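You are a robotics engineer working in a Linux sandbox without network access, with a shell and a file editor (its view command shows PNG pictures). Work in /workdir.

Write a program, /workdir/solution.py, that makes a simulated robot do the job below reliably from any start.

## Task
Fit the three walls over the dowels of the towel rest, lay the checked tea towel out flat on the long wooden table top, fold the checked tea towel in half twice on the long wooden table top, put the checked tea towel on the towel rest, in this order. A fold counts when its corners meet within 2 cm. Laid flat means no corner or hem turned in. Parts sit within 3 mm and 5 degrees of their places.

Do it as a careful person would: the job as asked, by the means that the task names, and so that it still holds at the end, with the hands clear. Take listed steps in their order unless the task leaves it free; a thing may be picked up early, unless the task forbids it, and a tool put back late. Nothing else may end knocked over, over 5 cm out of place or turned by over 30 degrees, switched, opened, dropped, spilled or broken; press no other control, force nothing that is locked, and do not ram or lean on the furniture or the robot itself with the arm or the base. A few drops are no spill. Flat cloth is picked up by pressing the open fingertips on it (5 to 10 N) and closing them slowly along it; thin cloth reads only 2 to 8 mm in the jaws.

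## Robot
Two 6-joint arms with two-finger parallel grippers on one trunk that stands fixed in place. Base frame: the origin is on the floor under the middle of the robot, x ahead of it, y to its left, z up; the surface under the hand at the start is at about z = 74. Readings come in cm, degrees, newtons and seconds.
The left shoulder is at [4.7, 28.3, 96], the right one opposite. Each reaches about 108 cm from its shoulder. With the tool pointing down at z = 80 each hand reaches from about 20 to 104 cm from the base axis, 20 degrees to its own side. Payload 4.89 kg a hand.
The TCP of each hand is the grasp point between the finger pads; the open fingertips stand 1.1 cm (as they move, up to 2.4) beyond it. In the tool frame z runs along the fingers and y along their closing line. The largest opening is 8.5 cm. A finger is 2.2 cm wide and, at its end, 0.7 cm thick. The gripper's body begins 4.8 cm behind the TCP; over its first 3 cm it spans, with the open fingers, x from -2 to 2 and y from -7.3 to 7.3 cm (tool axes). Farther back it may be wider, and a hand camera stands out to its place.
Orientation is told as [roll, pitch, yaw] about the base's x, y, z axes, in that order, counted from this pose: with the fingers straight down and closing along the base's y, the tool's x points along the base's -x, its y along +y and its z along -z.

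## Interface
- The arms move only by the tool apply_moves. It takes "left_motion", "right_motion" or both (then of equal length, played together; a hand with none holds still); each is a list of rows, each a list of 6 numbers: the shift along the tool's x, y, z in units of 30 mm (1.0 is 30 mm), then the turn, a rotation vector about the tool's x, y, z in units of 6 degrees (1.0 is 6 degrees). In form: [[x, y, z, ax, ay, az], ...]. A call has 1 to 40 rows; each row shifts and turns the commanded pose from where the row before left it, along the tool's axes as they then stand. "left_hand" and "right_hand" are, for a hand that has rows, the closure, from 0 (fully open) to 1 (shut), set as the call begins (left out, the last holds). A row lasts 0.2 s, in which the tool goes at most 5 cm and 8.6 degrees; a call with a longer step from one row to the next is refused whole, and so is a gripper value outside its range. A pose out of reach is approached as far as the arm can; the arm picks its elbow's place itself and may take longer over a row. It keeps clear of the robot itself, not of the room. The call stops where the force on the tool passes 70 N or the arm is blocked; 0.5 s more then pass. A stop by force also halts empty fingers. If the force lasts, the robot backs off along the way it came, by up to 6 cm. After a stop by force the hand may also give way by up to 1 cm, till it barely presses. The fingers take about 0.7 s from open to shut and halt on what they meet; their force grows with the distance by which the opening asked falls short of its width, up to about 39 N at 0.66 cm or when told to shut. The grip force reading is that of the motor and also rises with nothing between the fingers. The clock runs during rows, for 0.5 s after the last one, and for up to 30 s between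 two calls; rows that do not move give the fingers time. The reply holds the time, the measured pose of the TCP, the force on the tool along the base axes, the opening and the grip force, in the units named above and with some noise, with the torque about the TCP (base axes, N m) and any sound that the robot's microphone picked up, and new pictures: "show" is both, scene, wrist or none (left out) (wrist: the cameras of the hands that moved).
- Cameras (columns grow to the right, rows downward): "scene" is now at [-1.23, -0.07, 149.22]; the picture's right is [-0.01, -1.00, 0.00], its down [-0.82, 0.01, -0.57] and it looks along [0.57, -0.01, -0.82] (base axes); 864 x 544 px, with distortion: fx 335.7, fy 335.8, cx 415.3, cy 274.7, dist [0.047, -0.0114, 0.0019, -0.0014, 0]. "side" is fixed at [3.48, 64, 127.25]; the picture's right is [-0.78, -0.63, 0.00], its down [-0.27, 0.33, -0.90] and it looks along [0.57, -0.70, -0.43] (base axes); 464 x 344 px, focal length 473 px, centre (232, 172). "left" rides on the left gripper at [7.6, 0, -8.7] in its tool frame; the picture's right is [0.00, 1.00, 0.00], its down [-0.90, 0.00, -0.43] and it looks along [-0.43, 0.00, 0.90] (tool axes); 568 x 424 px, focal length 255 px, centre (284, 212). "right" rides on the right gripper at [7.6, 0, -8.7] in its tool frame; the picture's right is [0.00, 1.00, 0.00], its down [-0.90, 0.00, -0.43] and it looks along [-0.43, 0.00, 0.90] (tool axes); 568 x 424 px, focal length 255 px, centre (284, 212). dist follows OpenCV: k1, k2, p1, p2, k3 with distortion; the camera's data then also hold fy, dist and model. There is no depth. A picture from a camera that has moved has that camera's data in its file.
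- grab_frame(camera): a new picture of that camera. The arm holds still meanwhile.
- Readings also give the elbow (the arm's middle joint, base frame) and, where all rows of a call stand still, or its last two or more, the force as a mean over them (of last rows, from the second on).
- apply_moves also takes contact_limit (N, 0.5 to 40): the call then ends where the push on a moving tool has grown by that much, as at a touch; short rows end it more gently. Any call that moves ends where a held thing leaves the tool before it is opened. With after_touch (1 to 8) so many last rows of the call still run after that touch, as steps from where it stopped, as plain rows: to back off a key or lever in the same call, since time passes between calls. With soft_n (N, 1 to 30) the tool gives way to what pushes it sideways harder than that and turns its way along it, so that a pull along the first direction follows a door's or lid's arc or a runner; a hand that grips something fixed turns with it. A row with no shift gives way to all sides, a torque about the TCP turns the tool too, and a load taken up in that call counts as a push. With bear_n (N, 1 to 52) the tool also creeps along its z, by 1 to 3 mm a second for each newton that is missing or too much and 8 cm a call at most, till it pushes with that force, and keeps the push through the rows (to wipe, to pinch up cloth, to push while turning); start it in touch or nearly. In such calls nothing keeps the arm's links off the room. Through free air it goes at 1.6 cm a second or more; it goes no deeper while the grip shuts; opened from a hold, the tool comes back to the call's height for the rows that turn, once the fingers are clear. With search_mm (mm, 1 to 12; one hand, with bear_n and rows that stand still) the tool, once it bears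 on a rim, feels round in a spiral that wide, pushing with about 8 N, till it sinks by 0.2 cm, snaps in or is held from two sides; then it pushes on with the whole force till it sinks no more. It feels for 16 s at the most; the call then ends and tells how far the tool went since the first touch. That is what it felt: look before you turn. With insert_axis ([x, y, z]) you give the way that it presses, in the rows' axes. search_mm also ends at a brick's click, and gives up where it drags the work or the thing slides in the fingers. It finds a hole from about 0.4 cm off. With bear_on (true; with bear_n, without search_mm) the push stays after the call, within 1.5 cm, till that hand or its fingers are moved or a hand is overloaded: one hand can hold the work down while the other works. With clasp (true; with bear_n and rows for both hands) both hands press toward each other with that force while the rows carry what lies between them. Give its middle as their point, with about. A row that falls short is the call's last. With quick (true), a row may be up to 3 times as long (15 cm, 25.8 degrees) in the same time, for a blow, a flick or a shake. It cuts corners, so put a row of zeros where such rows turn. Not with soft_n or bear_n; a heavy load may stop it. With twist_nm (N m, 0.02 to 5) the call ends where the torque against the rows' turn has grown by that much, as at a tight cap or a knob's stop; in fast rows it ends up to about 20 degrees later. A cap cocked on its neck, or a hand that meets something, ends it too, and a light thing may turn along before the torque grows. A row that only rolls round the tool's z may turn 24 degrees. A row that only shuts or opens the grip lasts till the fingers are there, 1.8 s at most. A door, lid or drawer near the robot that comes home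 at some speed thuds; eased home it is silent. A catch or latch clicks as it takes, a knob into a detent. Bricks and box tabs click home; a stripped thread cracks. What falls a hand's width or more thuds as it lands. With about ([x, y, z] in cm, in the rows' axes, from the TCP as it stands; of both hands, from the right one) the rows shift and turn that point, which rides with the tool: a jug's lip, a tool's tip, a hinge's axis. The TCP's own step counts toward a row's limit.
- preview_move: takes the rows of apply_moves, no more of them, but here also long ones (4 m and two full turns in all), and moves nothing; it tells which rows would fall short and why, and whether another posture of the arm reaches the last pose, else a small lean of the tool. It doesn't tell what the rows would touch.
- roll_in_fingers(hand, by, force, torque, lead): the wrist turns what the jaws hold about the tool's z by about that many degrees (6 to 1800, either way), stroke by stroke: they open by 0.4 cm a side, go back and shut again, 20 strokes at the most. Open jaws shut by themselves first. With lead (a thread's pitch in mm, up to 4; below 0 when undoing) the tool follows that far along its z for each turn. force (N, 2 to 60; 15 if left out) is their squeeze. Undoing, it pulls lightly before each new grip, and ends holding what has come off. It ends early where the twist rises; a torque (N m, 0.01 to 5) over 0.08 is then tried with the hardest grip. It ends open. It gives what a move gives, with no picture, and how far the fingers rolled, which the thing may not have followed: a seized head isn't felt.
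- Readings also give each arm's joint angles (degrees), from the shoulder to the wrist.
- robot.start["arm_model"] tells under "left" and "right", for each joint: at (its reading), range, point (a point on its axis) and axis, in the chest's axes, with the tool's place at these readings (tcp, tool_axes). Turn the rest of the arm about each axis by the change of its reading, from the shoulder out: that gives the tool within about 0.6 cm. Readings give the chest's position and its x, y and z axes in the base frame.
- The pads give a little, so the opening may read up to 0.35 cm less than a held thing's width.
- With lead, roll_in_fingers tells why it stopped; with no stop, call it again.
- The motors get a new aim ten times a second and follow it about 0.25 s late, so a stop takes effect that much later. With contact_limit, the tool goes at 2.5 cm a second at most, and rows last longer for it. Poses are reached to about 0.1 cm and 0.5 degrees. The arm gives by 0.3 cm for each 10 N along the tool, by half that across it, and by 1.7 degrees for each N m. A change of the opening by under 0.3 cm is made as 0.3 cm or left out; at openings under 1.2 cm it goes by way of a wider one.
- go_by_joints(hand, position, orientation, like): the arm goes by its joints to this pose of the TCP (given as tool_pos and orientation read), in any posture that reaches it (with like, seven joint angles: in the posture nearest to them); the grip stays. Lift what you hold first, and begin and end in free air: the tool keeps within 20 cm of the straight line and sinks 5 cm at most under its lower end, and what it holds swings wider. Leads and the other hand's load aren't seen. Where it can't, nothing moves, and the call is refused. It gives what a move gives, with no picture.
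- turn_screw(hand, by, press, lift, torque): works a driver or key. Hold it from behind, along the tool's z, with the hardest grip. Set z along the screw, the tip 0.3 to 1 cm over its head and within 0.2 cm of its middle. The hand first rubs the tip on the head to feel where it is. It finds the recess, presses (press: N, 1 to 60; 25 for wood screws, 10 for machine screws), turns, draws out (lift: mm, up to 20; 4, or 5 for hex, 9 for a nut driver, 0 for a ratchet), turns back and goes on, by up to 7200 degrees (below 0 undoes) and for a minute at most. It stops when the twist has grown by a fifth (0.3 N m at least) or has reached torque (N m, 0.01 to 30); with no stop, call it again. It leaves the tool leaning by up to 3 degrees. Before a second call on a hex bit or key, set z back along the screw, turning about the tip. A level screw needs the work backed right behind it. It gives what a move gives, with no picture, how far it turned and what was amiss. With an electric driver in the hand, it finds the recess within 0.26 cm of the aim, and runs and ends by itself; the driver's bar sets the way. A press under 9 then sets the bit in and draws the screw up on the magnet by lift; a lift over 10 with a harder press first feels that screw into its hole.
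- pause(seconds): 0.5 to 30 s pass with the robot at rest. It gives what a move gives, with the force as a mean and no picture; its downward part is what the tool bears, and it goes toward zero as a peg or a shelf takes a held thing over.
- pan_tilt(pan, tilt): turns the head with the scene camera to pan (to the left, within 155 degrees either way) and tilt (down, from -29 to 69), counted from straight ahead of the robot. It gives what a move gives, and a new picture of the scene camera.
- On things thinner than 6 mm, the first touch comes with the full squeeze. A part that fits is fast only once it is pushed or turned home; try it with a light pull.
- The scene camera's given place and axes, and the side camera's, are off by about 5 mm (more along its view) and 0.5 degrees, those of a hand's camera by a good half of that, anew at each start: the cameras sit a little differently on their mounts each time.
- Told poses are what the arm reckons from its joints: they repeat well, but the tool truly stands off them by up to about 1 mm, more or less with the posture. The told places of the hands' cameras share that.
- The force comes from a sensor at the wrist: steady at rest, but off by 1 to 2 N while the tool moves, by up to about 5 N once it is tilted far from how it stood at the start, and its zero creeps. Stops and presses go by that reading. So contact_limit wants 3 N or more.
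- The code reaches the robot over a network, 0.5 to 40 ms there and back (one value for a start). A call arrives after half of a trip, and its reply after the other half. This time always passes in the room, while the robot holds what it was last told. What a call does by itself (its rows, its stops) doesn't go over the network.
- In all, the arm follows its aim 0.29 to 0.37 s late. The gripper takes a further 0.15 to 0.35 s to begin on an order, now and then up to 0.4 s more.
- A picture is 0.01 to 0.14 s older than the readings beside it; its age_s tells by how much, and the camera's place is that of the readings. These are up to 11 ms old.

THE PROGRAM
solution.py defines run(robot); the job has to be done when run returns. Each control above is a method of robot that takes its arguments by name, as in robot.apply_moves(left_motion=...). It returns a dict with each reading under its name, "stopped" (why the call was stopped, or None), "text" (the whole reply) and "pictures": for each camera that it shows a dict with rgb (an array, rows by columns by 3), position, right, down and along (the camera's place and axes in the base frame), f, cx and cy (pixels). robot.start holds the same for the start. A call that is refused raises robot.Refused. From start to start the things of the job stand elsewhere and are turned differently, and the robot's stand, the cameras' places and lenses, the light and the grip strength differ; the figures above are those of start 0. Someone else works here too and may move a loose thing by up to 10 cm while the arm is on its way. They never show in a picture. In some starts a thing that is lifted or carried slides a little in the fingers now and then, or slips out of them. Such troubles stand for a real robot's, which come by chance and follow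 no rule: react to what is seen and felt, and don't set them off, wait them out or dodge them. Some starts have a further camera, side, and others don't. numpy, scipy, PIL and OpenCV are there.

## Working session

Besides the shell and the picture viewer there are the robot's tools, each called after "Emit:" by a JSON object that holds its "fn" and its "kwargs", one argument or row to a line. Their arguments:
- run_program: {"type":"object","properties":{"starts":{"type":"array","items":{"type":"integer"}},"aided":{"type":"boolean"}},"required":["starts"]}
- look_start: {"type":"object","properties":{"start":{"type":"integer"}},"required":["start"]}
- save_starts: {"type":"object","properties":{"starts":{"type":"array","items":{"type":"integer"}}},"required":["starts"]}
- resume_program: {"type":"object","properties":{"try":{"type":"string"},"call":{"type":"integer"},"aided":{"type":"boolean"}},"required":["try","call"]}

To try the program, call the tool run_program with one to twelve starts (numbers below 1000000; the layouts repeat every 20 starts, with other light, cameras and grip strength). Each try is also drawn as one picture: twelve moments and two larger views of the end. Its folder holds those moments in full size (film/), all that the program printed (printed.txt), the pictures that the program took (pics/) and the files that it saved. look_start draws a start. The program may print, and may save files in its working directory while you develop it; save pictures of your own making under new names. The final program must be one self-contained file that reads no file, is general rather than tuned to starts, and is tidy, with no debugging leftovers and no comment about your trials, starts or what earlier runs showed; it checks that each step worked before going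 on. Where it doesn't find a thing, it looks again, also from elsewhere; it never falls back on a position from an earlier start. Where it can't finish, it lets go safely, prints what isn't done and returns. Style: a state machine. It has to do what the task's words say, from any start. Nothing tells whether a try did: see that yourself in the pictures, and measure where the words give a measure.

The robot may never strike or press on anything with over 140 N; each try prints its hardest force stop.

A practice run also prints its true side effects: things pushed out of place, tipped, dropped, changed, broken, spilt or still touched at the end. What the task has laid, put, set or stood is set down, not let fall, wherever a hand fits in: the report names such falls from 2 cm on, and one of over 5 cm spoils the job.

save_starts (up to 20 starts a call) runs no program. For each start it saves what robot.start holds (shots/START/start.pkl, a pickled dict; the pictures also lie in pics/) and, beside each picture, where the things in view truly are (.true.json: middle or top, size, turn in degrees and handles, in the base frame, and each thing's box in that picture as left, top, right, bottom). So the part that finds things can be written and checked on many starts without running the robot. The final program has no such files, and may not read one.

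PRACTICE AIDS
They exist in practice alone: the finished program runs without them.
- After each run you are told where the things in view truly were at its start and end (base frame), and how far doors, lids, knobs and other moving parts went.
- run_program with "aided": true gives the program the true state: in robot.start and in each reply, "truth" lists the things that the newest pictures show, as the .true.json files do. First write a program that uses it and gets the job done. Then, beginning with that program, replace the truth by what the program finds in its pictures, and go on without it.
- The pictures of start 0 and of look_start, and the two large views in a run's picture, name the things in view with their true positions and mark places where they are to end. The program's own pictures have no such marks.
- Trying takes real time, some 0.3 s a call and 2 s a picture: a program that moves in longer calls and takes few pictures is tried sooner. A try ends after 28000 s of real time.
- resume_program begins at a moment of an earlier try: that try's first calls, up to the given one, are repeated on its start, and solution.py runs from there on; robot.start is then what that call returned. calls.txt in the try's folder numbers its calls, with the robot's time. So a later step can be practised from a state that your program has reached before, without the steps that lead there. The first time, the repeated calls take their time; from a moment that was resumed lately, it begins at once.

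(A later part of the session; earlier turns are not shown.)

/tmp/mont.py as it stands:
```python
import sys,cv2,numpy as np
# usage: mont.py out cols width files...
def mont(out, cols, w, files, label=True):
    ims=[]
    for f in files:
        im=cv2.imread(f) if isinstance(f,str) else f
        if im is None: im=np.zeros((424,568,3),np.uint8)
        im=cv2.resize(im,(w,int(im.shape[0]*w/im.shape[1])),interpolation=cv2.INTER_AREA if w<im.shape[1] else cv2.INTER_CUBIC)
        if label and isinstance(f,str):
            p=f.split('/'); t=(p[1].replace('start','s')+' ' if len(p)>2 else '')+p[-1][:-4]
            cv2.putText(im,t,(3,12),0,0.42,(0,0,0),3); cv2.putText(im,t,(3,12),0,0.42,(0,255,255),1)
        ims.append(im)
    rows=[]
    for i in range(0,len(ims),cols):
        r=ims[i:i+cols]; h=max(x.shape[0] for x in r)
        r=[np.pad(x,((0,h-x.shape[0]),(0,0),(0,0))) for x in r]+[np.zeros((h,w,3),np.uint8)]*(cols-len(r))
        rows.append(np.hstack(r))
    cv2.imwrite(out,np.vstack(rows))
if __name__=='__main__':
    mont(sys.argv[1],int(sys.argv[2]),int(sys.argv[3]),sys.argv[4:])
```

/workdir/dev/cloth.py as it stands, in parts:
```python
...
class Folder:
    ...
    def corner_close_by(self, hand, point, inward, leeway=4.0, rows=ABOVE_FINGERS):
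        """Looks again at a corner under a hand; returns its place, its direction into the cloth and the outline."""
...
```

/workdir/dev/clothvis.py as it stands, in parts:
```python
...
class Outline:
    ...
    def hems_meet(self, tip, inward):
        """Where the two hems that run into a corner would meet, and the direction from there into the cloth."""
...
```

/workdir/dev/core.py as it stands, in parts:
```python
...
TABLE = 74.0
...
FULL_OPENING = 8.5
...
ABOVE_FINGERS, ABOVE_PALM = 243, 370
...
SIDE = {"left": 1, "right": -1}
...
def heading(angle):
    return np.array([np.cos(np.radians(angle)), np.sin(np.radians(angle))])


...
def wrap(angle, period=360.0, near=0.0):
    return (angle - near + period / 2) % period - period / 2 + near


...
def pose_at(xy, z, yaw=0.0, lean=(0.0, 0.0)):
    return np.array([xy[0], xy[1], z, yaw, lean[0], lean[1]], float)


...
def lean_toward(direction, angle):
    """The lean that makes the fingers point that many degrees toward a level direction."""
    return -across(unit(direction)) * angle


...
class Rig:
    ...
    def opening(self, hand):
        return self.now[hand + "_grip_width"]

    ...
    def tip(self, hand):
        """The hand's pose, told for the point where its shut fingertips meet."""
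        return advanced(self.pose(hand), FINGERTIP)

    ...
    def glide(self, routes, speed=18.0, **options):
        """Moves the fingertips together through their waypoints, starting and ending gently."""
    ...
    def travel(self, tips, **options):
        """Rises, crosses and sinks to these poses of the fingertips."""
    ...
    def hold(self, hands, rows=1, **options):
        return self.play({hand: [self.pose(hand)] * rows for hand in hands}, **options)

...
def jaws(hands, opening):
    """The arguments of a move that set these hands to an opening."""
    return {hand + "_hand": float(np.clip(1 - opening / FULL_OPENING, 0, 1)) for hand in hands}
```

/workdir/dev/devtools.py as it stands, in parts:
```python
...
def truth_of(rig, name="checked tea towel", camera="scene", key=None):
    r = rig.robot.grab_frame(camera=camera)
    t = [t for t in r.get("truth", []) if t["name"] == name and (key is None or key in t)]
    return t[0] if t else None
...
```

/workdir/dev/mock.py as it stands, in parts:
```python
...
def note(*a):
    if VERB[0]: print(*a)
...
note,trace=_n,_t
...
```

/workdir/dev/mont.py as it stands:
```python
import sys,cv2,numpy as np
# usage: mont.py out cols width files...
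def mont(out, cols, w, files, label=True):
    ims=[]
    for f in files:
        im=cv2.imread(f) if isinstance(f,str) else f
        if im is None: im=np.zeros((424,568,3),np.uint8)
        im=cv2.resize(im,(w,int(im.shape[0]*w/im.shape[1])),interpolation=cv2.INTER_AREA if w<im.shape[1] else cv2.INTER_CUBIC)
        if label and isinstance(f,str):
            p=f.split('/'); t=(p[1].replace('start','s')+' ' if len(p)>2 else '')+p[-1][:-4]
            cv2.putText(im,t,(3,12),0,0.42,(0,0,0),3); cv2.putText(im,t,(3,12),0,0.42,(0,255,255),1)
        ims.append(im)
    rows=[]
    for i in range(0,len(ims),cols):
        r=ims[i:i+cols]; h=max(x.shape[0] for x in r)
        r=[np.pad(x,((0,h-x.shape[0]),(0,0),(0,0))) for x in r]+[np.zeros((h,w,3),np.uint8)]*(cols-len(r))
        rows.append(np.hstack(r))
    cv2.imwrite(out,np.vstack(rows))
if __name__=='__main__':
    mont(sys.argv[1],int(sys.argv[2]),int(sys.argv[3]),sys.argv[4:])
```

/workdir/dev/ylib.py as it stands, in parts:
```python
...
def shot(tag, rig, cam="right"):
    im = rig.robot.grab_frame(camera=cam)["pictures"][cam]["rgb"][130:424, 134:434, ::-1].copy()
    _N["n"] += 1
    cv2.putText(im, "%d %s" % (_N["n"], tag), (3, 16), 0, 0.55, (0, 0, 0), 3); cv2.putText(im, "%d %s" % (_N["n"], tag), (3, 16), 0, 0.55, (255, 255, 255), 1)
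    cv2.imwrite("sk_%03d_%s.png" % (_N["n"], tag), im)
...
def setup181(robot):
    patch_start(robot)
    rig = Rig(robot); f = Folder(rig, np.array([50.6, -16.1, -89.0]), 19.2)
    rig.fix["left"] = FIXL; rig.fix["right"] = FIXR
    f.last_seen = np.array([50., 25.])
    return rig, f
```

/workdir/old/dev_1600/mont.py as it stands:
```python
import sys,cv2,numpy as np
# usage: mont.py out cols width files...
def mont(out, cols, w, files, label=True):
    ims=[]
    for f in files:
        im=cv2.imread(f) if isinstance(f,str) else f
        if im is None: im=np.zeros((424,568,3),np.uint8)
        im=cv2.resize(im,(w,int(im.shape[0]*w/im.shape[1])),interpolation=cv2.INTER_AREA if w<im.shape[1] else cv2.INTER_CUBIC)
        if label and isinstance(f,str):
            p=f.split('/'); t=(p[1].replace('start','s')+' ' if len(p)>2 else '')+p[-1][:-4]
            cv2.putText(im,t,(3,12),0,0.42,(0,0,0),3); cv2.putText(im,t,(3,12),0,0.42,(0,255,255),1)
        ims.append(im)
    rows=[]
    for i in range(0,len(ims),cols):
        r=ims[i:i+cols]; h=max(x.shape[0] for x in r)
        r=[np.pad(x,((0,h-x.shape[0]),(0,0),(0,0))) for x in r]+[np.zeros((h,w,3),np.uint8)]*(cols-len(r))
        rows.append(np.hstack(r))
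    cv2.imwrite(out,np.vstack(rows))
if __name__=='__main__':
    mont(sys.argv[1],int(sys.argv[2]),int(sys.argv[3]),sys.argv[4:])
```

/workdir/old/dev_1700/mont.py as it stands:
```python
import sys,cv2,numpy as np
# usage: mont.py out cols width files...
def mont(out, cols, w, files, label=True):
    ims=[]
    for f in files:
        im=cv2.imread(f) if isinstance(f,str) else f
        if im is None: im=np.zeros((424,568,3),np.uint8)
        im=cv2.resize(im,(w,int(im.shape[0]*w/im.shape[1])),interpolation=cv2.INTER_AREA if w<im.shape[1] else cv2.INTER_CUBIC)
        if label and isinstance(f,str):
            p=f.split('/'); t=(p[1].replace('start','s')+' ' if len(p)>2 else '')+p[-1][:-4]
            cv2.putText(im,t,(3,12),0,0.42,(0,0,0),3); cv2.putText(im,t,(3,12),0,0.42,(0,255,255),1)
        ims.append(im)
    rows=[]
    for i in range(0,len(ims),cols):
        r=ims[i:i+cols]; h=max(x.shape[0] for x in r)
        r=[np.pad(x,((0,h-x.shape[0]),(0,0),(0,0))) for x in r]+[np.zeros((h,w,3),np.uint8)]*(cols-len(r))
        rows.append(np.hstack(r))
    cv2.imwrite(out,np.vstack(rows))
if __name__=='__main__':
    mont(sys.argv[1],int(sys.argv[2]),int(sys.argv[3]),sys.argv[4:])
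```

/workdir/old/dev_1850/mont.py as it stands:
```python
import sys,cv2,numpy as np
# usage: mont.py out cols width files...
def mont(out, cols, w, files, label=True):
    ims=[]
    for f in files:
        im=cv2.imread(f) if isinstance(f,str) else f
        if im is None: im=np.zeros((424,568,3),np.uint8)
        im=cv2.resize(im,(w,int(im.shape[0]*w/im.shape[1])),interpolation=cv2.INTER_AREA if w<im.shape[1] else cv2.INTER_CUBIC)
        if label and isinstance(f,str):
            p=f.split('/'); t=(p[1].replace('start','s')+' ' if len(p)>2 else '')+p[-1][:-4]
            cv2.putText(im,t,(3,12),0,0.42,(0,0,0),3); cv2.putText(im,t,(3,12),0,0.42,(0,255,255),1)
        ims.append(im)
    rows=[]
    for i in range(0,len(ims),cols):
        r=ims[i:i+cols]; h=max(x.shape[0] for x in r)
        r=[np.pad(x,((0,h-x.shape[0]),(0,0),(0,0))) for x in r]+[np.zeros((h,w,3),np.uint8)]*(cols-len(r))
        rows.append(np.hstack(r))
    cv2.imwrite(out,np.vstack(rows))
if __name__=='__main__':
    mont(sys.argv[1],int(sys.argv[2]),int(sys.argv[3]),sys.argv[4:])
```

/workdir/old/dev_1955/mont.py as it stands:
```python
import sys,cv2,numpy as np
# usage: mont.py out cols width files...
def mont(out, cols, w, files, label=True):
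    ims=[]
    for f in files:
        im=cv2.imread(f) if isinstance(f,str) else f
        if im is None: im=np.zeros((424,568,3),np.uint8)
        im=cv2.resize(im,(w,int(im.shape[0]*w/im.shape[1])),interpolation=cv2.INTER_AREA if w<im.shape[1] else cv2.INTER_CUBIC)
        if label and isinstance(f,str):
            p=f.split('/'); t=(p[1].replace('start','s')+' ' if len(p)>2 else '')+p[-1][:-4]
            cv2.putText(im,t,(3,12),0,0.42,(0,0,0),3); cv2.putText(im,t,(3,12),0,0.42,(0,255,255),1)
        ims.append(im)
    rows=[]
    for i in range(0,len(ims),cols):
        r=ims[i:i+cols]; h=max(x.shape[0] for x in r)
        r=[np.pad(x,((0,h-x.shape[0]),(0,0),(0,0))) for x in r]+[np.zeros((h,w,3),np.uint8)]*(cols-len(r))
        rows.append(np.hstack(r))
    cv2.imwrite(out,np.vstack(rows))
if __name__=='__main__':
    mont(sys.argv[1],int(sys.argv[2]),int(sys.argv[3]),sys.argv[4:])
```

```bash
cd /workdir && sed -n 420,530p dev/cloth.py && cat dev/clothvis.py && cat dev/y5.py && cat dev/ylib.py
```

```text
            self.check_unmoved(hand, sheet)
        if self.pinch(tips, 4.4, steps=2):
            raise Setback("the middle of the towel did not come into the fingers")
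        yaws, span, drop = {hand: 0.0 for hand in HANDS}, max(self.span(), TOWEL[1] - 2.1), TOWEL[0] / 2 - 2.3
        end, direction = self.middle - [0, TOWEL[0] / 2 - 3], np.array([0, -1.0])
        self.carry([np.append((near + far) / 2, TABLE + 0.6 * drop), self.hang_point(end, direction, drop, drag=9)],
                   0, yaws, span, 9.0)
        self.lay(end, direction, drop, 0, yaws, span, 9, ((3, 3), (0, 0.6)))
        self.let_go(HANDS, 3.0, 1.5 * direction)
        self.last_seen = end + [0, 9]

    def take_ridge(self, sheet, closed_end, open_end, ridge):
        """Pinches a line across the layers at its closed end and raises that, so that they stand together as a
        tent; then grips the tent from both sides near its open end and brings the line level."""
        rig = self.rig
        inward, line = unit(closed_end - open_end), bearing(open_end - closed_end)
        yaws = {"right": line, "left": line - 180}
        pivot = np.append(open_end + 0.5 * inward, TABLE + ridge.height)
        length = np.linalg.norm(closed_end - open_end) - 0.5 - ridge.shortening

        def on_ridge(hand, along, below, slope):
            out, up = np.append(inward, 0), np.array([0, 0, 1.0])
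            cos, sin = heading(slope)
            point = pivot + along * (cos * out + sin * up) + below * (sin * out - cos * up)
            return pose_at(point, point[2], yaws[hand], lean_toward(inward, slope))

        grip = pose_at(closed_end + placed([0, 0, line], ridge.pinch_at), TABLE + ridge.thickness, line)
        rig.travel({"right": raised(grip, 10), "left": on_ridge("left", 1.0, -9, ridge.slope)},
                   **jaws(["right"], FULL_OPENING))
        self.check_unmoved("right", sheet)
        if ridge is MIDDLE_RIDGE:
            self.pinch_both_layers(grip)
        elif self.pinch({"right": grip}, 4.5, steps=2):
            raise Setback("the crease did not come into the fingers")
        rig.glide({"right": [on_ridge("right", length, ridge.depths["right"], slope)
                             for slope in np.linspace(10, ridge.slope, 5)]}, 10.0)
        self.check_hold(["right"])
        rig.glide({"left": [on_ridge("left", ridge.along, below, ridge.slope) for below in (-4, ridge.depths["left"])]},
                  8.0, **jaws(["left"], ridge.opening))
        report("   tent", rig, "left")  # DEV
        for width in (2.5, 0):
            rig.hold(["left"], **jaws(["left"], width))
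        note("   squeezed", rig.opening("left"), rig.now["left_grasp_force"])  # DEV
        self.check_hold()
        rig.glide({hand: [raised(on_ridge(hand, along, ridge.depths[hand], slope),
                                 length * (heading(ridge.slope)[1] - heading(slope)[1]))
                          for slope in np.linspace(ridge.slope, 0, 6)[1:]]
                   for hand, along in (("right", length), ("left", ridge.along))}, 10.0)

    def pinch_both_layers(self, grip):
        """Humps a crease at its very edge, where its layers cannot part, and shuts on the hump at the grip."""
        rig, hands, inward = self.rig, ["right"], heading(grip[3])
        for outside in (1.7, 1.3, 0.9):
            edge = shifted(grip, -outside * inward)
            rig.glide({"right": [raised(edge, 2), raised(edge, 0.8)]}, 14.0, **jaws(hands, 4.5))
            self.press(hands, PRESS)
            for width in (3.0, 1.4):
                self.squeeze(hands, width)
            rig.move({"right": raised(rig.pose("right"), 0.6)}, 5.0, **jaws(hands, 2.6))
            rig.move({"right": shifted(rig.pose("right"), outside * inward)}, 5.0)
            rig.hold(hands, **jaws(hands, 0))
            rig.move({"right": raised(rig.pose("right"), 2)}, 8.0)
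            note("   pinched", [("right", rig.opening("right"), rig.now["right_grasp_force"])])  # DEV
            if rig.opening("right") > SURE_GRIP:
                return
        raise Setback("the crease did not come into the fingers")

    def fold_along(self, sheet):
        """Lifts the doubled towel along its middle and lays it down toward the robot."""
        self.take_ridge(sheet, sheet.on_side([0, -1]), sheet.on_side([0, 1]), MIDDLE_RIDGE)
        yaws, span, drop = {"right": 90.0, "left": -90.0}, self.span(), TOWEL[1] / 2 - 2.2
        end, direction = self.quarter_place, np.array([-1.0, 0])
        self.carry([self.hang_point(end - 5 * direction, direction, drop)], 90, yaws, span, 9.0)
        self.lay(end - 5 * direction, direction, drop, 90, yaws, span, last=((3, 3), (0, 1.2)))
        for back, speed in ((4, 9.0), (0, 5.0)):
            self.carry([np.append(end - back * direction, TABLE + 1.2)], 90, yaws, span, speed, lean_toward(-direction, 45))
        self.let_go(HANDS, 1.5, 2.5 * direction)
        self.last_seen = end + [6, 0]

    def move_quarter(self, sheet, goal, level, over_wall=False):
        """Takes the folded towel by its last crease and lays it down with its middle in the frame goal."""
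        turn, reach = sheet.frame[2], sheet.size[1] / 2 - 2
        closed_end, open_end = (sheet.on_side([-1, 0], side * reach) + placed([0, 0, turn], [0.5, -2 * side])
                                for side in (1, -1))
        self.take_ridge(sheet, closed_end, open_end, CREASE_RIDGE)
        span, start = self.span(), (self.rig.tip("left") + self.rig.tip("right"))[:2] / 2
        self.carry([np.append(start + 12 * heading(turn), TABLE + 20)], turn + 90,
                   {hand: turn - 90 * SIDE[hand] for hand in HANDS}, span, 9.0)
        turn = goal[2]
        yaws, away = {hand: turn - 90 * SIDE[hand] for hand in HANDS}, heading(turn)
        end = placed(goal, [-5.0, (CREASE_RIDGE.pinch_at[0] - CREASE_RIDGE.along - 0.5) / 2])
        back, low = (20.7, 14.2) if over_wall else (19.3, 12.8)
        way = [np.append(end + back * away, level + height) for back, height in
               ((back + 0.3, 18.8), (back, low), (back - 7.5, low - 2.9), (6, 2.8), (4, 1.3), (0, 1.3))]
        self.carry(way[:1], turn + 90, yaws, span, 12.0)
        self.rig.hold(HANDS, 3)
        report("   over", self.rig, "right")  # DEV
        self.carry(way[1:-1], turn + 90, yaws, span, 9.0, lean_toward(away, 22))
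        self.carry(way[-1:], turn + 90, yaws, span, 5.0, lean_toward(away, 22))
        self.let_go(HANDS, 3.5, -1.5 * away)
        self.last_seen = goal[:2]

    def even_up(self, sheet):
        """Lets the folded towel hang from its crease once more, which brings its layers level."""
        self.move_quarter(sheet, np.append(self.quarter_place + [5, 1], 0), TABLE)

    def put_on_rest(self, sheet):
        turn = wrap(self.rest[2] + 90, 180)
        self.move_quarter(sheet, np.append(placed(self.rest, [0, -0.8]), turn), PLATE_TOP,
                          over_wall=across(heading(self.rest[2])) @ heading(turn) > 0)


# ---------------------------------------------------------------- seeing the towel

TOWEL = np.array([44.5, 29.6])
# The outlines (along x, along y) of the towel when flat, folded once and folded twice.
FLAT, HALF, QUARTER = np.array([29.0, 43.8]), np.array([29.3, 22.0]), np.array([14.9, 22.0])
HEM_TURNED_IN, DOG_EARED, PUCKERED, OPEN = range(4)


class Outline:
    """The towel as a view shows it on a level: the largest patch of red squares and the lines between them."""

    def __init__(self, view, middle, size, z=TABLE + 0.3):
        self.plan = plan = Plan(view, middle, size, 0.2, z)
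        table = table_tints(Plan(view, view.on_level([view.middle], z)[0], 100, 1.0, z))
        red, yellow, bright = tints(plan.rgb, 0.7)
        self.red = plan.opened(plan.seen & (bright > 2.8) & (red - yellow - table[0] + table[1] > 0.48), 0.6)
        labels, count = ndimage.label(cv2.dilate(self.red.astype(np.uint8), plan.disc(2.2)))
        patch = labels == 1 + np.argmax(ndimage.sum(self.red, labels, range(1, max(count, 1) + 1)))
        self.mask = ndimage.binary_fill_holes(plan.closed(self.red & patch, 2.2))
        self.points = plan.place(np.argwhere(self.mask)[:, ::-1])
        self.area = len(self.points) * plan.step ** 2
        self.whole = not (patch & ~ndimage.binary_erosion(plan.seen)).any()

    def tip(self, outward, among=None):
        """The point that lies farthest in a direction, and the direction from it into the cloth."""
        points = self.points if among is None else self.points[among]
        if not len(points):
            raise Setback("the towel is not where it was seen")
        reach = points @ unit(outward)
        point = points[reach > reach.max() - 0.15].mean(0)
        around = self.points[np.linalg.norm(self.points - point, axis=1) < 4.5]
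        return point, bearing(around.mean(0) - point)

    def around(self, point, radius):
        return np.linalg.norm(self.points - point, axis=1) < radius

    def covers(self, points):
        return self.plan.sample(self.mask, points) > 0.5

    def is_blunt(self, tip):
        return self.around(tip, 4.0).sum() * self.plan.step ** 2 > 17

    def corner_state(self, tip):
        """How a corner lies, by its angle and by the small red square between its hems."""
        labels = ndimage.label(self.red & self.mask)[0][self.mask]
        nearest = np.argmin(np.linalg.norm(self.points - tip, axis=1) + 99 * (labels == 0))
        square = np.sum(labels == labels[nearest]) * self.plan.step ** 2
        return HEM_TURNED_IN if square > 4.8 else DOG_EARED if self.is_blunt(tip) else PUCKERED if square < 1.8 else OPEN

    def hems_meet(self, tip, inward):
        """Where the two hems that run into a corner would meet, and the direction from there into the cloth."""
        inward += self.grid_turn(tip, 8.0, inward + 45)
        frame = np.append(tip, inward - 45)
        local = seen_from(frame, self.points[self.around(tip, 10.0)])
        hems = [np.median([local[np.abs(local[:, 1 - axis] - along) < 0.6, axis].min() for along in (2.8, 4.0, 5.2)])
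                for axis in range(2)]
        return placed(frame, hems), inward

    def agrees_with(self, earlier):
        """Whether the cloth lies as in an earlier outline, wherever this one shows it."""
        plan = self.plan
        lit = ndimage.binary_erosion(plan.seen & (tints(plan.rgb)[2] > 3.5), plan.disc(2.0))
        return not plan.opened(lit & (self.mask != earlier.covers(plan.places())), 1.6).any()

    def grid_turn(self, point, radius, direction):
        """The direction of the white lines around a point, against a direction: from -45 to 45."""
        shade = cv2.GaussianBlur(self.red.astype(np.float32), (0, 0), 1.5)
        slope = cv2.Sobel(shade, cv2.CV_32F, 1, 0) + 1j * cv2.Sobel(shade, cv2.CV_32F, 0, 1)
        slope = slope[self.mask][self.around(point, radius)]
        return wrap(np.degrees(np.angle(np.sum(slope ** 4))) / 4 - direction, 90)


class Sheet:
    """The rectangle round an outline. Its own x runs about along the base's, whichever side is longer."""

    def __init__(self, outline):
        self.outline = outline
        turn = wrap(cv2.minAreaRect(outline.points.astype(np.float32))[2], 90)
        local = placed([0, 0, -turn], outline.points)
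        low, high = np.percentile(local, [0.5, 99.5], axis=0)
        self.size = (high - low) / 0.99 + outline.plan.step
        self.frame = np.append(placed([0, 0, turn], (low + high) / 2), turn)
        self.tips = [outline.tip(placed([0, 0, turn], quadrant)) for quadrant in QUADRANTS]
        self.corners = np.array([point for point, _ in self.tips])
        depth = ndimage.distance_transform_edt(~outline.mask) * outline.plan.step
        ends = QUADRANTS * self.size / 2
        self.dent = max(outline.plan.sample(depth, placed(self.frame, np.linspace(a, b, 40))).max()
                        for a, b in zip(ends, np.roll(ends, 1, axis=0)))

    def measures(self, size, under, over, dent):
        """Whether the outline fills a rectangle of this size."""
        return bool((self.size > size - under).all() and (self.size < size + over).all() and self.dent < dent)

    def edge_tips(self, side):
        """The corners of the near (side -1) or far (1) edge, for each hand the one on its side."""
        return {"right": self.tips[0 if side < 0 else 1], "left": self.tips[3 if side < 0 else 2]}

    def corner_states(self, side):
        return [self.outline.corner_state(point) for point, _ in self.edge_tips(side).values()]

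    def narrowest(self):
        """The length of the shorter of the two sides that run from near to far."""
        return np.linalg.norm(self.corners[[0, 3]] - self.corners[[1, 2]], axis=1).min()

    def skew(self):
        """How much longer the diagonal from near right to far left is than the other one."""
        return np.linalg.norm(self.corners[0] - self.corners[2]) - np.linalg.norm(self.corners[1] - self.corners[3])

    def shows_long_edge(self, side):
        """Whether the towel lies roughly open, with a long edge on the near (side -1) or far (1) side."""
        (right, _), (left, _) = self.edge_tips(side).values()
        return 37 < np.linalg.norm(left - right) < 46 and self.outline.area > 750

    def on_side(self, outward, along=0.0):
        """The point of the outline on one side (a unit vector in the sheet's frame), this far from its middle."""
        local = placed([0, 0, -self.frame[2]], self.outline.points - self.frame[:2])
        strip = np.abs(local @ across(outward) - along) < 1.5
        return placed(self.frame, np.max(local[strip] @ outward) * np.asarray(outward) + along * across(outward))

    def on_middle_line(self, outward):
        """The point where the white line nearest to the middle of a side runs into that side."""
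        end = self.on_side(outward)
        inward = -placed([0, 0, self.frame[2]], outward)
        offsets = np.arange(-2.4, 2.41, 0.1)
        grid = end + np.linspace(0.6, 4.5, 14)[:, None, None] * inward + offsets[:, None] * across(inward)
        redness = ndimage.uniform_filter1d(self.outline.plan.sample(self.outline.red, grid).mean(0), 9)
        return end + offsets[np.argmin(redness)] * across(inward)
V = dict(hover=0.45, over=(10, 2.5), rel=(0.8, 2.5))
def flapinfo(tag, rig):
    t = truth_of(rig); K = np.array(t["own_corners"]); note(tag, K[1], "k0", K[0], "k0k1 %.1f" % np.linalg.norm((K[1] - K[0])[:2]), "top", t.get("top_z"), "w %.2f g %.0f" % (rig.opening("left"), rig.now["left_grasp_force"]))
def outside_look(f, hand, c, inward):
    rig = f.rig
    rig.travel({hand: pose_at(c + [2, 3 * SIDE[hand]], TABLE + 7, -90 * SIDE[hand])}, **jaws([hand], FULL_OPENING))
    c, _, close = f.corner_close_by(hand, c, inward, 5.5, ABOVE_PALM)
    ideal, inward = close.hems_meet(c, inward)
    note("tip", c, "ideal", ideal, "inward", inward, "short %.2f" % ((c - ideal) @ heading(inward)))
    return ideal, inward
def run(robot):
    rig, f = setup181(robot); hand = "left"
    try:
        c, inward = outside_look(f, hand, np.array([56.6, 47.7]), -135.0)
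        yaw = wrap(inward + 90, 180, -90)
        def way(*w): return {hand: [pose_at(c + (1.75 + i) * heading(inward), TABLE + h, yaw) for i, h in w]}
        flapinfo("before", rig)
        rig.glide(way((0, 5), (0, V["hover"])), 10.0, **jaws([hand], 4.5))
        rig.hold([hand], **jaws([hand], 0)); flapinfo("gripped", rig); shot("grip", rig, hand)
        rig.glide(way((1, 3), (5, 5), V["over"]), 8.0); flapinfo("over", rig); shot("over", rig, hand)
        rig.glide(way((5, 5), V["rel"]), 8.0); flapinfo("back", rig); shot("back", rig, hand)
        rig.hold([hand], **jaws([hand], 5.0)); flapinfo("opened", rig)
        rig.glide(way((V["rel"][0], 9)), 8.0); flapinfo("clear", rig)
        outside_look(f, hand, c, inward)
    except Setback as e:
        note("SETBACK", e)
def setup140(robot):
    patch_start(robot)
    rig = Rig(robot); f = Folder(rig, np.array([59.63, -20.45, -84.64]), 27.9)
    rig.fix["left"] = FIXL; rig.fix["right"] = FIXR
    f.last_seen = np.array([52., 20.])
    return rig, f
def see(f):
    s = Sheet(f.survey()); note("sheet", s.size, "dent", float(s.dent), "skew", float(s.skew())); return s
def touch(rig, hand, point, level, yaw=-90):
    tip = pose_at(point, level + 1.3, yaw)
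    rig.glide({hand: [raised(tip, 1.5), tip]}, 12.0, **jaws([hand], 0))
    rig.hold([hand], 8, bear_n=5.0)
    rig.hold([hand], 2)
    z, F = rig.tip(hand)[2], rig.force(hand)[2]
    rig.move({hand: raised(rig.pose(hand), 2.5)}, 10.0)
    return round(float(z - level + 0.03 * F), 3), round(float(F), 1)
def probes(rig, f, sheet, spots, level=TABLE):
    c = sheet.corners[2]
    rig.travel({"left": pose_at(c, level + 8, -90)}, **jaws(["left"], 0))
    note("probes", [(s, touch(rig, "left", placed([*c, sheet.frame[2]], s), level, sheet.frame[2] - 90)) for s in spots])
def twophase(self, grip, outward, ridge):
    if ridge is not MIDDLE_RIDGE:
        return self.pinch({"right": grip}, 4.5, steps=2)
    rig, H = self.rig, ["right"]
    edge = shifted(grip, (ridge.pinch_at[0] + PH[0]) * outward)
    rig.glide({"right": raised(edge, 0.8)}, 14.0, **jaws(H, 4.5))
    self.press(H, PRESS)
    rig.hold(H, bear_n=PRESS, **jaws(H, 3.0))
    rig.hold(H, bear_n=PRESS, **jaws(H, 1.4))
    shot("hump", rig)
    rig.move({"right": raised(rig.pose("right"), 0.6)}, 5.0, **jaws(H, 2.6))
    rig.move({"right": shifted(rig.pose("right"), -PH[1] * outward)}, 5.0)
    shot("moved", rig)
    rig.hold(H, **jaws(H, 0))
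    rig.move({"right": raised(rig.pose("right"), 2)}, 8.0, **jaws(H, 0))
    note("   pinched", rig.opening("right"), rig.now["right_grasp_force"])
    shot("lifted", rig)
    return rig.opening("right") < EMPTY
def shot(tag, rig, cam="right"):
    im = rig.robot.grab_frame(camera=cam)["pictures"][cam]["rgb"][130:424, 134:434, ::-1].copy()
    _N["n"] += 1
    cv2.putText(im, "%d %s" % (_N["n"], tag), (3, 16), 0, 0.55, (0, 0, 0), 3); cv2.putText(im, "%d %s" % (_N["n"], tag), (3, 16), 0, 0.55, (255, 255, 255), 1)
    cv2.imwrite("sk_%03d_%s.png" % (_N["n"], tag), im)
PH = [0.7, 1.7]
FIXL = np.array([0.01, -0.31, 0.13, 0.04, -0.29, -0.22])
FIXR = np.array([0.02, -0.1, 0.08, 0.11, 0.28, -0.1])
FIXL = np.array([0.33,-0.07,-0.28,-0.24,-0.09,-0.26]); FIXR = np.array([0.12,-0.49,-0.12,0.21,0.17,0.5])
def setup181(robot):
    patch_start(robot)
    rig = Rig(robot); f = Folder(rig, np.array([50.6, -16.1, -89.0]), 19.2)
    rig.fix["left"] = FIXL; rig.fix["right"] = FIXR
    f.last_seen = np.array([50., 25.])
    return rig, f
```

```bash
cd /workdir && cat dev/core.py && cat dev/build.py
```

```text
"""Fit the walls of the towel rest, lay the tea towel out, fold it twice and put it on the rest.

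Lengths are in cm and angles in degrees, in the base frame. A hand's pose is
[x, y, z, yaw, lean_x, lean_y]: the tool points down, is turned by yaw about the vertical and is
then leant by the horizontal rotation vector (lean_x, lean_y).
"""
import collections
import itertools

import cv2
import numpy as np
from scipy import ndimage
from scipy.optimize import least_squares
from scipy.spatial.transform import Rotation

TABLE = 74.0
TRAVEL_LEVEL = TABLE + 20.0
HANDS = ("left", "right")
TOOL_DOWN = np.diag([-1.0, 1.0, -1.0])
CAMERA_IN_TOOL = np.array([7.6, 0.0, -8.7])
FULL_OPENING = 8.5
FINGERTIP = 2.4
FINGER_THICKNESS = 1.3
ABOVE_FINGERS, ABOVE_PALM = 243, 370
QUADRANTS = np.array([[-1, -1], [1, -1], [1, 1], [-1, 1]])
SIDE = {"left": 1, "right": -1}
PARKING = {"left": np.array([42, 50, TABLE + 32, 0, 0, 0]), "right": np.array([42, -32, TABLE + 32, 0, 0, 0])}
RIGHT_ASIDE = np.array([48, -66, TABLE + 32, 0, 0, 0])


class Setback(Exception):
    """A step did not go as planned; the state machine looks again and decides anew."""


# ---------------------------------------------------------------- geometry

def heading(angle):
    return np.array([np.cos(np.radians(angle)), np.sin(np.radians(angle))])


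def bearing(vector):
    return float(np.degrees(np.arctan2(vector[1], vector[0])))


def unit(vector):
    return np.asarray(vector, float) / max(np.linalg.norm(vector), 1e-9)


def across(vector):
    return np.array([-vector[1], vector[0]], float)


def wrap(angle, period=360.0, near=0.0):
    return (angle - near + period / 2) % period - period / 2 + near


def placed(frame, local):
    """Points given in a frame (x, y, turn) on the table, in the base frame."""
    axis = heading(frame[2])
    return np.asarray(frame[:2]) + np.asarray(local, float) @ np.array([axis, across(axis)])


def seen_from(frame, points):
    """Points given in the base frame, in a frame (x, y, turn) on the table."""
    return placed([0, 0, -frame[2]], np.asarray(points)[..., :2] - frame[:2])


def pose_at(xy, z, yaw=0.0, lean=(0.0, 0.0)):
    return np.array([xy[0], xy[1], z, yaw, lean[0], lean[1]], float)


def raised(pose, by):
    return pose + np.array([0, 0, by, 0, 0, 0])


def shifted(pose, by):
    return pose + np.array([by[0], by[1], 0, 0, 0, 0])


def tool_axes(pose):
    turn = Rotation.from_rotvec([pose[4], pose[5], 0], degrees=True) * Rotation.from_euler("z", pose[3], degrees=True)
    return turn.as_matrix() @ TOOL_DOWN


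def advanced(pose, by):
    """A pose moved along its fingers."""
    return pose + np.append(by * tool_axes(pose)[:, 2], np.zeros(3))


def lean_toward(direction, angle):
    """The lean that makes the fingers point that many degrees toward a level direction."""
    return -across(unit(direction)) * angle


# ---------------------------------------------------------------- pictures

class View:
    """A picture with its camera; fix is a correction (turn in degrees, shift) in the camera's axes."""

    def __init__(self, picture, fix=np.zeros(6), rows=None):
        self.picture = picture
        self.rgb = np.ascontiguousarray(picture["rgb"][:rows])
        told = np.array([picture["right"], picture["down"], picture["along"]], float).T
        self.axes = told @ Rotation.from_rotvec(fix[:3], degrees=True).as_matrix()
        self.eye = np.asarray(picture["position"], float) + told @ fix[3:]
        self.focal = np.array([picture["f"], picture.get("fy", picture["f"])], float)
        self.middle = np.array([picture["cx"], picture["cy"]], float) - 0.5
        self.dist = np.array(picture.get("dist", np.zeros(5)), float)

    def project(self, points):
        seen = (np.asarray(points, float) - self.eye) @ self.axes
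        x, y = np.moveaxis(seen[..., :2] / np.maximum(seen[..., 2:], 1e-3), -1, 0)
        if self.dist.any():
            k1, k2, p1, p2, k3 = self.dist
            r2 = np.minimum(x * x + y * y, 3.0)
            gain = 1 + r2 * (k1 + r2 * (k2 + r2 * k3))
            x, y = (x * gain + 2 * p1 * x * y + p2 * (r2 + 2 * x * x),
                    y * gain + 2 * p2 * x * y + p1 * (r2 + 2 * y * y))
        return np.stack([x, y], -1) * self.focal + self.middle

    def rays(self, pixels):
        flat = (np.asarray(pixels, float).reshape(-1, 1, 2) - self.middle) / self.focal
        flat = cv2.undistortPoints(flat, np.eye(3), self.dist)[:, 0]
        return np.c_[flat, np.ones(len(flat))] @ self.axes.T

    def on_level(self, pixels, z):
        rays = self.rays(pixels)
        return (self.eye + rays * ((z - self.eye[2]) / rays[:, 2:]))[:, :2]


class Plan:
    """What a view shows on the level z, drawn from above: columns run along x, rows along y."""

    def __init__(self, view, middle, size, step, z):
        self.view, self.step, self.z = view, step, z
        count = np.round(np.broadcast_to(size, 2) / step).astype(int)
        self.origin = np.asarray(middle[:2], float) - (count - 1) * step / 2
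        x, y = np.meshgrid(*(self.origin[i] + step * np.arange(count[i]) for i in range(2)))
        self.pixels = view.project(np.dstack([x, y, np.full_like(x, z)])).astype(np.float32)
        self.rgb = self.draw(view.rgb.astype(np.float32))
        self.seen = self.draw(np.ones(view.rgb.shape[:2], np.float32)) > 0.99

    def draw(self, image):
        return cv2.remap(image, self.pixels[..., 0], self.pixels[..., 1], cv2.INTER_LINEAR)

    def place(self, cells):
        return self.origin + self.step * np.asarray(cells, float)

    def places(self):
        return self.place(np.dstack(np.indices(self.seen.shape)[::-1]))

    def cell(self, points):
        return (np.asarray(points, float) - self.origin) / self.step

    def sample(self, image, points):
        cells = self.cell(points)
        return ndimage.map_coordinates(image.astype(np.float32), [cells[..., 1], cells[..., 0]], order=1)

    def disc(self, diameter):
        width = int(diameter / self.step) // 2 * 2 + 1
        return cv2.getStructuringElement(cv2.MORPH_ELLIPSE, (width, width))

    def opened(self, mask, diameter):
        return cv2.morphologyEx(mask.astype(np.uint8), cv2.MORPH_OPEN, self.disc(diameter)) > 0

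    def closed(self, mask, diameter):
        return cv2.morphologyEx(mask.astype(np.uint8), cv2.MORPH_CLOSE, self.disc(diameter)) > 0


def tints(rgb, blur=1.0):
    """Redness, yellowness and brightness; the first two do not change in a shadow."""
    logs = np.log(cv2.GaussianBlur(rgb.astype(np.float32), (0, 0), blur) + 4.0)
    return logs[..., 0] - logs[..., 1], logs[..., 1] - logs[..., 2], logs.mean(-1)


def table_tints(plan):
    """The tints of the bare table top, as the commonest warm and pale colour in a plan."""
    red, yellow, bright = tints(plan.rgb)
    warm = plan.seen & (yellow > 0.13) & (red < 0.3) & (bright > 4.3)
    if warm.sum() < 50:
        return 0.17, 0.3, 5.0
    return tuple(float(np.median(t[warm])) for t in (red, yellow, bright))


# ---------------------------------------------------------------- the robot

class Rig:
    """The two arms and the cameras, moved by poses in the base frame."""

    def __init__(self, robot):
        self.robot = robot
        self.now = robot.start
        self.yaw = {hand: 0.0 for hand in HANDS}
        self.fix = {camera: np.zeros(6) for camera in HANDS + ("scene",)}
        chest = np.array(robot.start["chest position"], float)
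        self.base = {hand: chest + robot.start["arm_model"][hand]["point"][0] for hand in HANDS}

    def pose(self, hand):
        turn = Rotation.from_euler("xyz", self.now[hand + "_orientation"], degrees=True)
        up = turn.apply([0, 0, 1.0])
        lean = across(unit(up[:2])) * np.degrees(np.arccos(np.clip(up[2], -1, 1)))
        level = Rotation.from_rotvec([-lean[0], -lean[1], 0], degrees=True) * turn
        yaw = wrap(bearing(level.apply([1.0, 0, 0])), near=self.yaw[hand])
        return pose_at(self.now[hand + "_tool_pos"], self.now[hand + "_tool_pos"][2], yaw, lean)

    def opening(self, hand):
        return self.now[hand + "_grip_width"]

    def force(self, hand):
        return np.array(self.now[hand + "_ft_force"], float)

    def azimuth(self, hand, point):
        """The direction of the arm's plane when its wrist is over a point."""
        offset = np.asarray(point[:2]) - self.base[hand][:2]
        return bearing(offset) + SIDE[hand] * np.degrees(np.arcsin(min(13.4 / np.linalg.norm(offset), 1.0)))

    def slack(self, hand, pose):
        """How far a pose lies inside the arm's reach; below zero it is out of reach."""
        fingers = tool_axes(pose)[:, 2]
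        wrist = pose[:3] - 24.2 * fingers
        azimuth = self.azimuth(hand, wrist)
        outward = np.append(heading(azimuth), 0)
        last_link = unit(np.cross(fingers, np.append(across(outward), 0)))
        span = wrist - 10.0 * last_link - self.base[hand]
        stretch = np.hypot(span @ outward, span[2])
        return 80.5 - stretch

    def cramped_lean(self, hand, point):
        """The lean that keeps the wrist far enough from the arm's base while the fingers work round a point."""
        inward = self.base[hand][:2] - point
        return lean_toward(inward, np.clip(2.3 * (31.5 - np.linalg.norm(inward)), 0, 25))

    def tip(self, hand):
        """The hand's pose, told for the point where its shut fingertips meet."""
        return advanced(self.pose(hand), FINGERTIP)

    def behind_tip(self, hand, tip):
        """The hand's pose for a pose of its fingertips, leant outward as far as its reach demands."""
        azimuth = self.azimuth(hand, tip)
        for angle in range(0, 60, 2):
            pose = advanced(pose_at(tip, tip[2], np.clip(tip[3], azimuth - 155, azimuth + 155),
                                    tip[4:] + lean_toward(heading(azimuth), angle)), -FINGERTIP)
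            if self.slack(hand, pose) >= 0:
                break
        return pose

    def call(self, control, **arguments):
        try:
            self.now = getattr(self.robot, control)(**arguments)
        except self.robot.Refused as refusal:
            raise Setback(f"a move was refused: {refusal}") from refusal
        for hand in HANDS:
            self.yaw[hand] = self.pose(hand)[3]
        trace(self, control, arguments)  # DEV
        return self.now

    def rows(self, hand, path):
        """The steps in the tool's axes that take a hand through these poses, from where it stands."""
        poses = [self.pose(hand)] + list(path)
        axes = [tool_axes(pose) for pose in poses]
        return [np.r_[axes[i].T @ (poses[i + 1] - poses[i])[:3] / 3.0,
                      Rotation.from_matrix(axes[i].T @ axes[i + 1]).as_rotvec(degrees=True) / 6.0].tolist()
                for i in range(len(path))]

    def reaches(self, hand, pose):
        """Whether a hand can come down to a pose from above."""
        rows = self.rows(hand, [(self.pose(hand) + raised(pose, 14)) / 2, raised(pose, 14), pose])
        return "fall short" not in self.robot.preview_move(**{hand + "_motion": rows})["text"]

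    def play(self, paths, **options):
        """Runs each hand through its poses, one a row."""
        length = len(next(iter(paths.values())))
        rows = {hand: self.rows(hand, path) for hand, path in paths.items()}
        for first in range(0, length, 40):
            for hand in paths:
                self.yaw[hand] = paths[hand][min(first + 40, length) - 1][3]
            self.call("apply_moves", **{hand + "_motion": rows[hand][first:first + 40] for hand in paths}, **options)
            if self.now["stopped"]:
                break
        return self.now["stopped"]

    def move(self, routes, speed=22.0, **options):
        """Moves the hands together through their waypoints, in straight lines (speed in cm/s)."""
        routes = {hand: np.vstack([self.pose(hand), np.atleast_2d(route)]) for hand, route in routes.items()}
        paths = {hand: [] for hand in routes}
        for leg, pace in enumerate(np.broadcast_to(speed, len(next(iter(routes.values()))) - 1)):
            steps = {hand: route[leg + 1] - route[leg] for hand, route in routes.items()}
            count = int(np.ceil(max(max(np.linalg.norm(step[:3]) / (0.2 * pace), np.linalg.norm(step[3:]) / 8.0, 1)
                                    for step in steps.values())))
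            for hand, step in steps.items():
                paths[hand] += [routes[hand][leg] + step * (i + 1) / count for i in range(count)]
        return self.play(paths, **options)

    def go(self, routes, speed=22.0, **options):
        """A move through free air, which has to arrive."""
        self.move(routes, speed, **options)
        self.check_arrival(routes)

    def glide(self, routes, speed=18.0, **options):
        """Moves the fingertips together through their waypoints, starting and ending gently."""
        routes = {hand: np.vstack([self.tip(hand), np.atleast_2d(route)]) for hand, route in routes.items()}
        legs = np.array([np.diff(route, axis=0) for route in routes.values()])
        times = np.r_[0, np.cumsum(np.maximum(np.linalg.norm(legs[..., :3], axis=-1) / speed,
                                              np.linalg.norm(legs[..., 3:], axis=-1) / 36.0).max(0) + 1e-3)]
        count, excess = int(times[-1] / 0.2) + 3, np.inf
        while excess > 1 and count < 400:
            pace = np.minimum(np.minimum(np.arange(count), np.arange(count)[::-1]) + 1, 3)
            moments = times[-1] * np.cumsum(pace) / pace.sum()
            paths = {hand: [self.behind_tip(hand, tip) for tip in
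                            np.transpose([np.interp(moments, times, column) for column in route.T])]
                     for hand, route in routes.items()}
            steps = np.array([np.diff([self.pose(hand)] + path, axis=0) for hand, path in paths.items()])
            excess = max(np.linalg.norm(steps[..., :3], axis=-1).max() / 4.8,
                         np.linalg.norm(steps[..., 3:], axis=-1).max() / 8.3)
            count = int(count * excess) + 1
        self.play(paths, **options)
        self.check_arrival(paths)

    def travel(self, tips, **options):
        """Rises, crosses and sinks to these poses of the fingertips."""
        routes = {}
        for hand, tip in tips.items():
            here = self.tip(hand)
            level = max(tip[2], min(here[2], TRAVEL_LEVEL))
            routes[hand] = [raised(here, max(min(level, TRAVEL_LEVEL) - here[2], 0)), raised(tip, level - tip[2]), tip]
        self.glide(routes, 22.0, **options)

    def park(self, hand, place=None):
        """Takes an empty hand out of the way."""
        place = PARKING[hand] if place is None else place
        if np.linalg.norm((self.tip(hand) - place)[:3]) > 2:
            self.travel({hand: place}, **jaws([hand], FULL_OPENING))

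    def check_arrival(self, routes):
        for hand, route in routes.items():
            miss = self.pose(hand) - np.atleast_2d(route)[-1]
            if self.now["stopped"] or np.linalg.norm(miss[:3]) > 1.5 or np.linalg.norm(miss[3:]) > 5:
                note("   short", hand, self.pose(hand), np.atleast_2d(route)[-1])  # DEV
                raise Setback(f"the {hand} hand's move ended early: {self.now['stopped'] or 'out of reach'}")

    def settle(self, hand, pose):
        """Takes up what a move has left of the way."""
        for _ in range(4):
            miss = self.pose(hand) - pose
            if np.linalg.norm(miss[:3]) < 0.06 and np.abs(miss[3:]).max() < 0.22:
                break
            self.move({hand: pose}, speed=5.0)

    def hold(self, hands, rows=1, **options):
        return self.play({hand: [self.pose(hand)] * rows for hand in hands}, **options)

    def look(self, camera, rows=None):
        return View(self.robot.grab_frame(camera=camera)["pictures"][camera], self.fix[camera], rows)


def jaws(hands, opening):
    """The arguments of a move that set these hands to an opening."""
    return {hand + "_hand": float(np.clip(1 - opening / FULL_OPENING, 0, 1)) for hand in hands}
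import sys,re
parts=['core','wallvis','walls','clothvis','cloth']
main=sys.argv[1]
src=''.join(open(f'/workdir/dev/{p}.py').read() for p in parts)
if main=='final':
    src+=open('/workdir/dev/job.py').read()
    src=''.join(l for l in src.splitlines(True) if not l.rstrip().endswith('# DEV'))
else:
    src+=open('/workdir/dev/job.py').read() if main.startswith('j') else ''
    src+='\n\n'+open('/workdir/dev/devtools.py').read()+open('/workdir/dev/xlib.py').read()+(open('/workdir/dev/ylib.py').read() if main.startswith('y') else '')+open(f'/workdir/dev/{main}.py').read()+'\n'+'\n'.join(sys.argv[2:])+'\n'
compile(src,'solution.py','exec')
open('/workdir/solution.py','w').write(src)
```

```bash
cd /workdir && cat > dev/y5.py <<'EOF'
VS = [dict(over=(10, 2.5), lean=30, rel=(1.2, 3.5)), dict(over=(10, 2.0), lean=45, rel=(0.8, 2.5))]
def flapinfo(tag, rig):
    t = truth_of(rig); K = np.array(t["own_corners"]); note(tag, K[1], "k0", K[0], "k0k1 %.1f" % np.linalg.norm((K[1] - K[0])[:2]), "top", t.get("top_z"), "w %.2f g %.0f" % (rig.opening("left"), rig.now["left_grasp_force"]), rig.tip("left"))
def outside_look(f, hand, c, inward):
    rig = f.rig
    rig.travel({hand: pose_at(c + [2, 3 * SIDE[hand]], TABLE + 7, -90 * SIDE[hand])}, **jaws([hand], FULL_OPENING))
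    c, _, close = f.corner_close_by(hand, c, inward, 5.5, ABOVE_PALM)
    ideal, inward = close.hems_meet(c, inward)
    short = (c - ideal) @ heading(inward)
    note("tip", c, "ideal", ideal, "inward", inward, "short %.2f" % short)
    return ideal, inward, short
def run(robot):
    rig, f = setup181(robot); hand = "left"
    try:
        c, inward, short = outside_look(f, hand, np.array([56.6, 47.7]), -135.0)
        for V in VS:
            yaw = wrap(inward + 90, 180, -90)
            def way(*w): return {hand: [pose_at(c + (1.75 + i) * heading(inward), TABLE + h, yaw, lean_toward(heading(inward), l)) for i, h, l in w]}
            flapinfo("before", rig)
            rig.glide(way((0, 5, 0), (0, 0.45, 0)), 10.0, **jaws([hand], 4.5))
            rig.hold([hand], **jaws([hand], 0)); flapinfo("gripped", rig); shot("grip", rig, hand)
            rig.glide(way((1, 3, 0), (5, 5, 0), (*V["over"], 0)), 8.0); flapinfo("over", rig); shot("over", rig, hand)
            rig.glide(way((5, 5, V["lean"]), (*V["rel"], V["lean"])), 8.0); flapinfo("back", rig); shot("back", rig, hand)
            rig.hold([hand], **jaws([hand], 2.5)); flapinfo("opened", rig)
            rig.glide(way((V["rel"][0] - 3, V["rel"][1] + 4, V["lean"]), (-2, 10, 0)), 8.0); flapinfo("clear", rig)
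            c, inward, short = outside_look(f, hand, c, inward)
            if short < 0.5: break
        outside_look(f, "right", np.array([56.6, 3.8]), 135.0)
    except Setback as e:
        note("SETBACK", e)
EOF
python3 dev/build.py y5
```

```text
(no output)
```

Emit:
{"fn": "resume_program", "kwargs": {
  "try": "055_start181",
  "call": 236,
  "aided": true
}}

```text
start 181: the program ran to its end; ended at 529 s after 38 calls; force stops 0; side effects: none; picture: runs/058_start181/film.png
truly, at the start (base frame, cm): towel rest middle [50.6, -16.2, 75.5], turned -89.0 degrees; long wall middle [33.7, -23.0, 75.8], turned -84.0 degrees; short wall middle [27.5, -26.2, 75.8], turned -91.0 degrees; short wall middle [22.8, -29.7, 75.8], turned -90.0 degrees; checked tea towel middle [49.0, 15.9, 76.1], its own corners [[47.9, 25.1, 76.9], [43.0, 11.6, 74.1], [45.2, 6.5, 75.9], [58.1, 23.8, 74.1]], 23% lying open; long wooden table top top [54.0, 5.0, 74.0], turned 90.0 degrees; towel rest top [49.7, -16.2, 75.2], turned -89.0 degrees; descaler box middle [44.5, -53.0, 75.4], turned 0.0 degrees; sponge box middle [54.0, -60.5, 75.8], turned -90.0 degrees; scourer box middle [41.5, -61.5, 75.9], turned 0.0 degrees; glove box middle [31.0, -53.0, 75.3], turned 0.0 degrees; towel rest leaflet middle [76.7, -14.4, 87.3], turned -87.0 degrees; dish soap box middle [29.0, -61.5, 75.5], turned 0.0 degrees
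truly, at the end (base frame, cm): towel rest middle [51.5, -21.1, 75.5], turned -89.0 degrees; long wall middle [33.7, -23.0, 75.8], turned -84.0 degrees; short wall middle [27.5, -26.2, 75.8], turned -91.0 degrees; short wall middle [22.8, -29.7, 75.8], turned -90.0 degrees; checked tea towel middle [44.6, 26.5, 74.1], its own corners [[57.9, 4.2, 74.1], [57.4, 48.5, 74.9], [39.3, 48.5, 75.1], [39.5, 4.4, 74.3]], 81% lying open; long wooden table top top [54.0, 5.0, 74.0], turned 90.0 degrees; towel rest top [50.6, -21.2, 75.2], turned -89.0 degrees; cutlery cup middle [53.5, 62.5, 78.3], turned -90.0 degrees; drying peg middle [53.5, 69.4, 77.4], turned -90.0 degrees; towel rest leaflet middle [76.7, -14.4, 87.3], turned -87.0 degrees; drying peg middle [53.5, 75.2, 77.4], turned -90.0 degrees; glass tier middle [39.0, 69.8, 76.1], turned -90.0 degrees; drying peg middle [53.5, 81.0, 77.4], turned -90.0 degrees
```

```bash
cd /workdir && cat runs/058_start181/log.txt | cut -c1-220; ls runs/058_start181/ ; python3 dev/mont.py /tmp/m.png 4 380 runs/058_start181/sk_*.png
```

```text
[   8|490.4] tip [55.86 48.12] ideal [57.43 48.52] inward -133.91092 short 1.38
[  10|490.4] before [56.1 47.3 75.5] k0 [57.7  3.8 74.1] k0k1 43.5 top 75.50 w 8.49 g 0 [ 58.75  50.71  81.05 -90.     0.1   -0.2 ]
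[  23|495.1] gripped [56.1 47.4 75.9] k0 [57.9  4.2 74.1] k0k1 43.2 top 75.90 w 0.16 g 39 [ 56.21  47.3   74.43 -44.1    0.     0.  ]
[  37|498.0] over [49.1 40.1 78. ] k0 [57.9  4.2 74.1] k0k1 37.0 top 78.00 w 0.16 g 39 [ 49.28  40.04  76.53 -44.     0.     0.  ]
[  51|500.5] back [55.7 47.  78.8] k0 [57.9  4.2 74.1] k0k1 42.9 top 78.80 w 0.16 g 39 [ 55.38  46.36  77.5  -43.67 -21.48  20.65]
[  58|502.1] opened [57.4 48.4 75. ] k0 [57.9  4.2 74.1] k0k1 44.2 top 75.10 w 2.48 g 0 [ 55.37  46.36  77.5  -43.67 -21.48  20.65]
[  64|504.8] clear [57.4 48.4 75. ] k0 [57.9  4.2 74.1] k0k1 44.2 top 75.10 w 2.48 g 0 [ 57.53  48.69  83.94 -43.7   -0.43   0.27]
[  68|507.5] tip [57.11 47.95] ideal [57.9  48.66] inward -134.51492 short 1.06
[  70|507.5] before [57.4 48.4 75. ] k0 [57.9  4.2 74.1] k0k1 44.2 top 75.10 w 8.51 g 0 [ 59.51  51.55  81.05 -90.1    0.2   -0.  ]
[  80|511.9] gripped [56.6 47.5 75.2] k0 [57.9  4.2 74.1] k0k1 43.3 top 75.20 w 0.12 g 39 [ 56.69  47.42  74.41 -44.8    0.21  -0.07]
[  92|514.8] over [49.6 40.4 76.8] k0 [57.9  4.2 74.1] k0k1 37.1 top 76.80 w 0.12 g 39 [ 49.76  40.26  76.   -44.3   -0.28  -0.14]
[ 105|518.0] back [56.3 47.3 77. ] k0 [57.9  4.2 74.1] k0k1 43.1 top 77.00 w 0.12 g 39 [ 56.05  46.81  76.48 -44.22 -32.1   31.54]
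[ 113|519.3] opened [56.5 47.5 76.1] k0 [57.9  4.2 74.1] k0k1 43.3 top 76.10 w 2.53 g 0 [ 56.04  46.81  76.48 -44.22 -32.1   31.54]
[ 121|522.4] clear [57.4 48.5 74.9] k0 [57.9  4.2 74.1] k0k1 44.3 top 75.10 w 2.53 g 0 [ 58.03  48.85  84.03 -44.9   -0.21  -0.21]
[ 124|524.9] tip [57.16 48.06] ideal [57.96 48.81] inward -134.45206 short 1.09
[ 129|529.2] tip [57.54  4.46] ideal [57.89  4.29] inward 134.83653 short 0.37
calls.txt
film
film.png
log.txt
pics
printed.txt
sk_001_close.png
sk_002_grip.png
sk_003_over.png
sk_004_back.png
sk_005_close.png
sk_006_grip.png
sk_007_over.png
sk_008_back.png
sk_009_close.png
sk_010_close.png
solution.py
trace.txt
```

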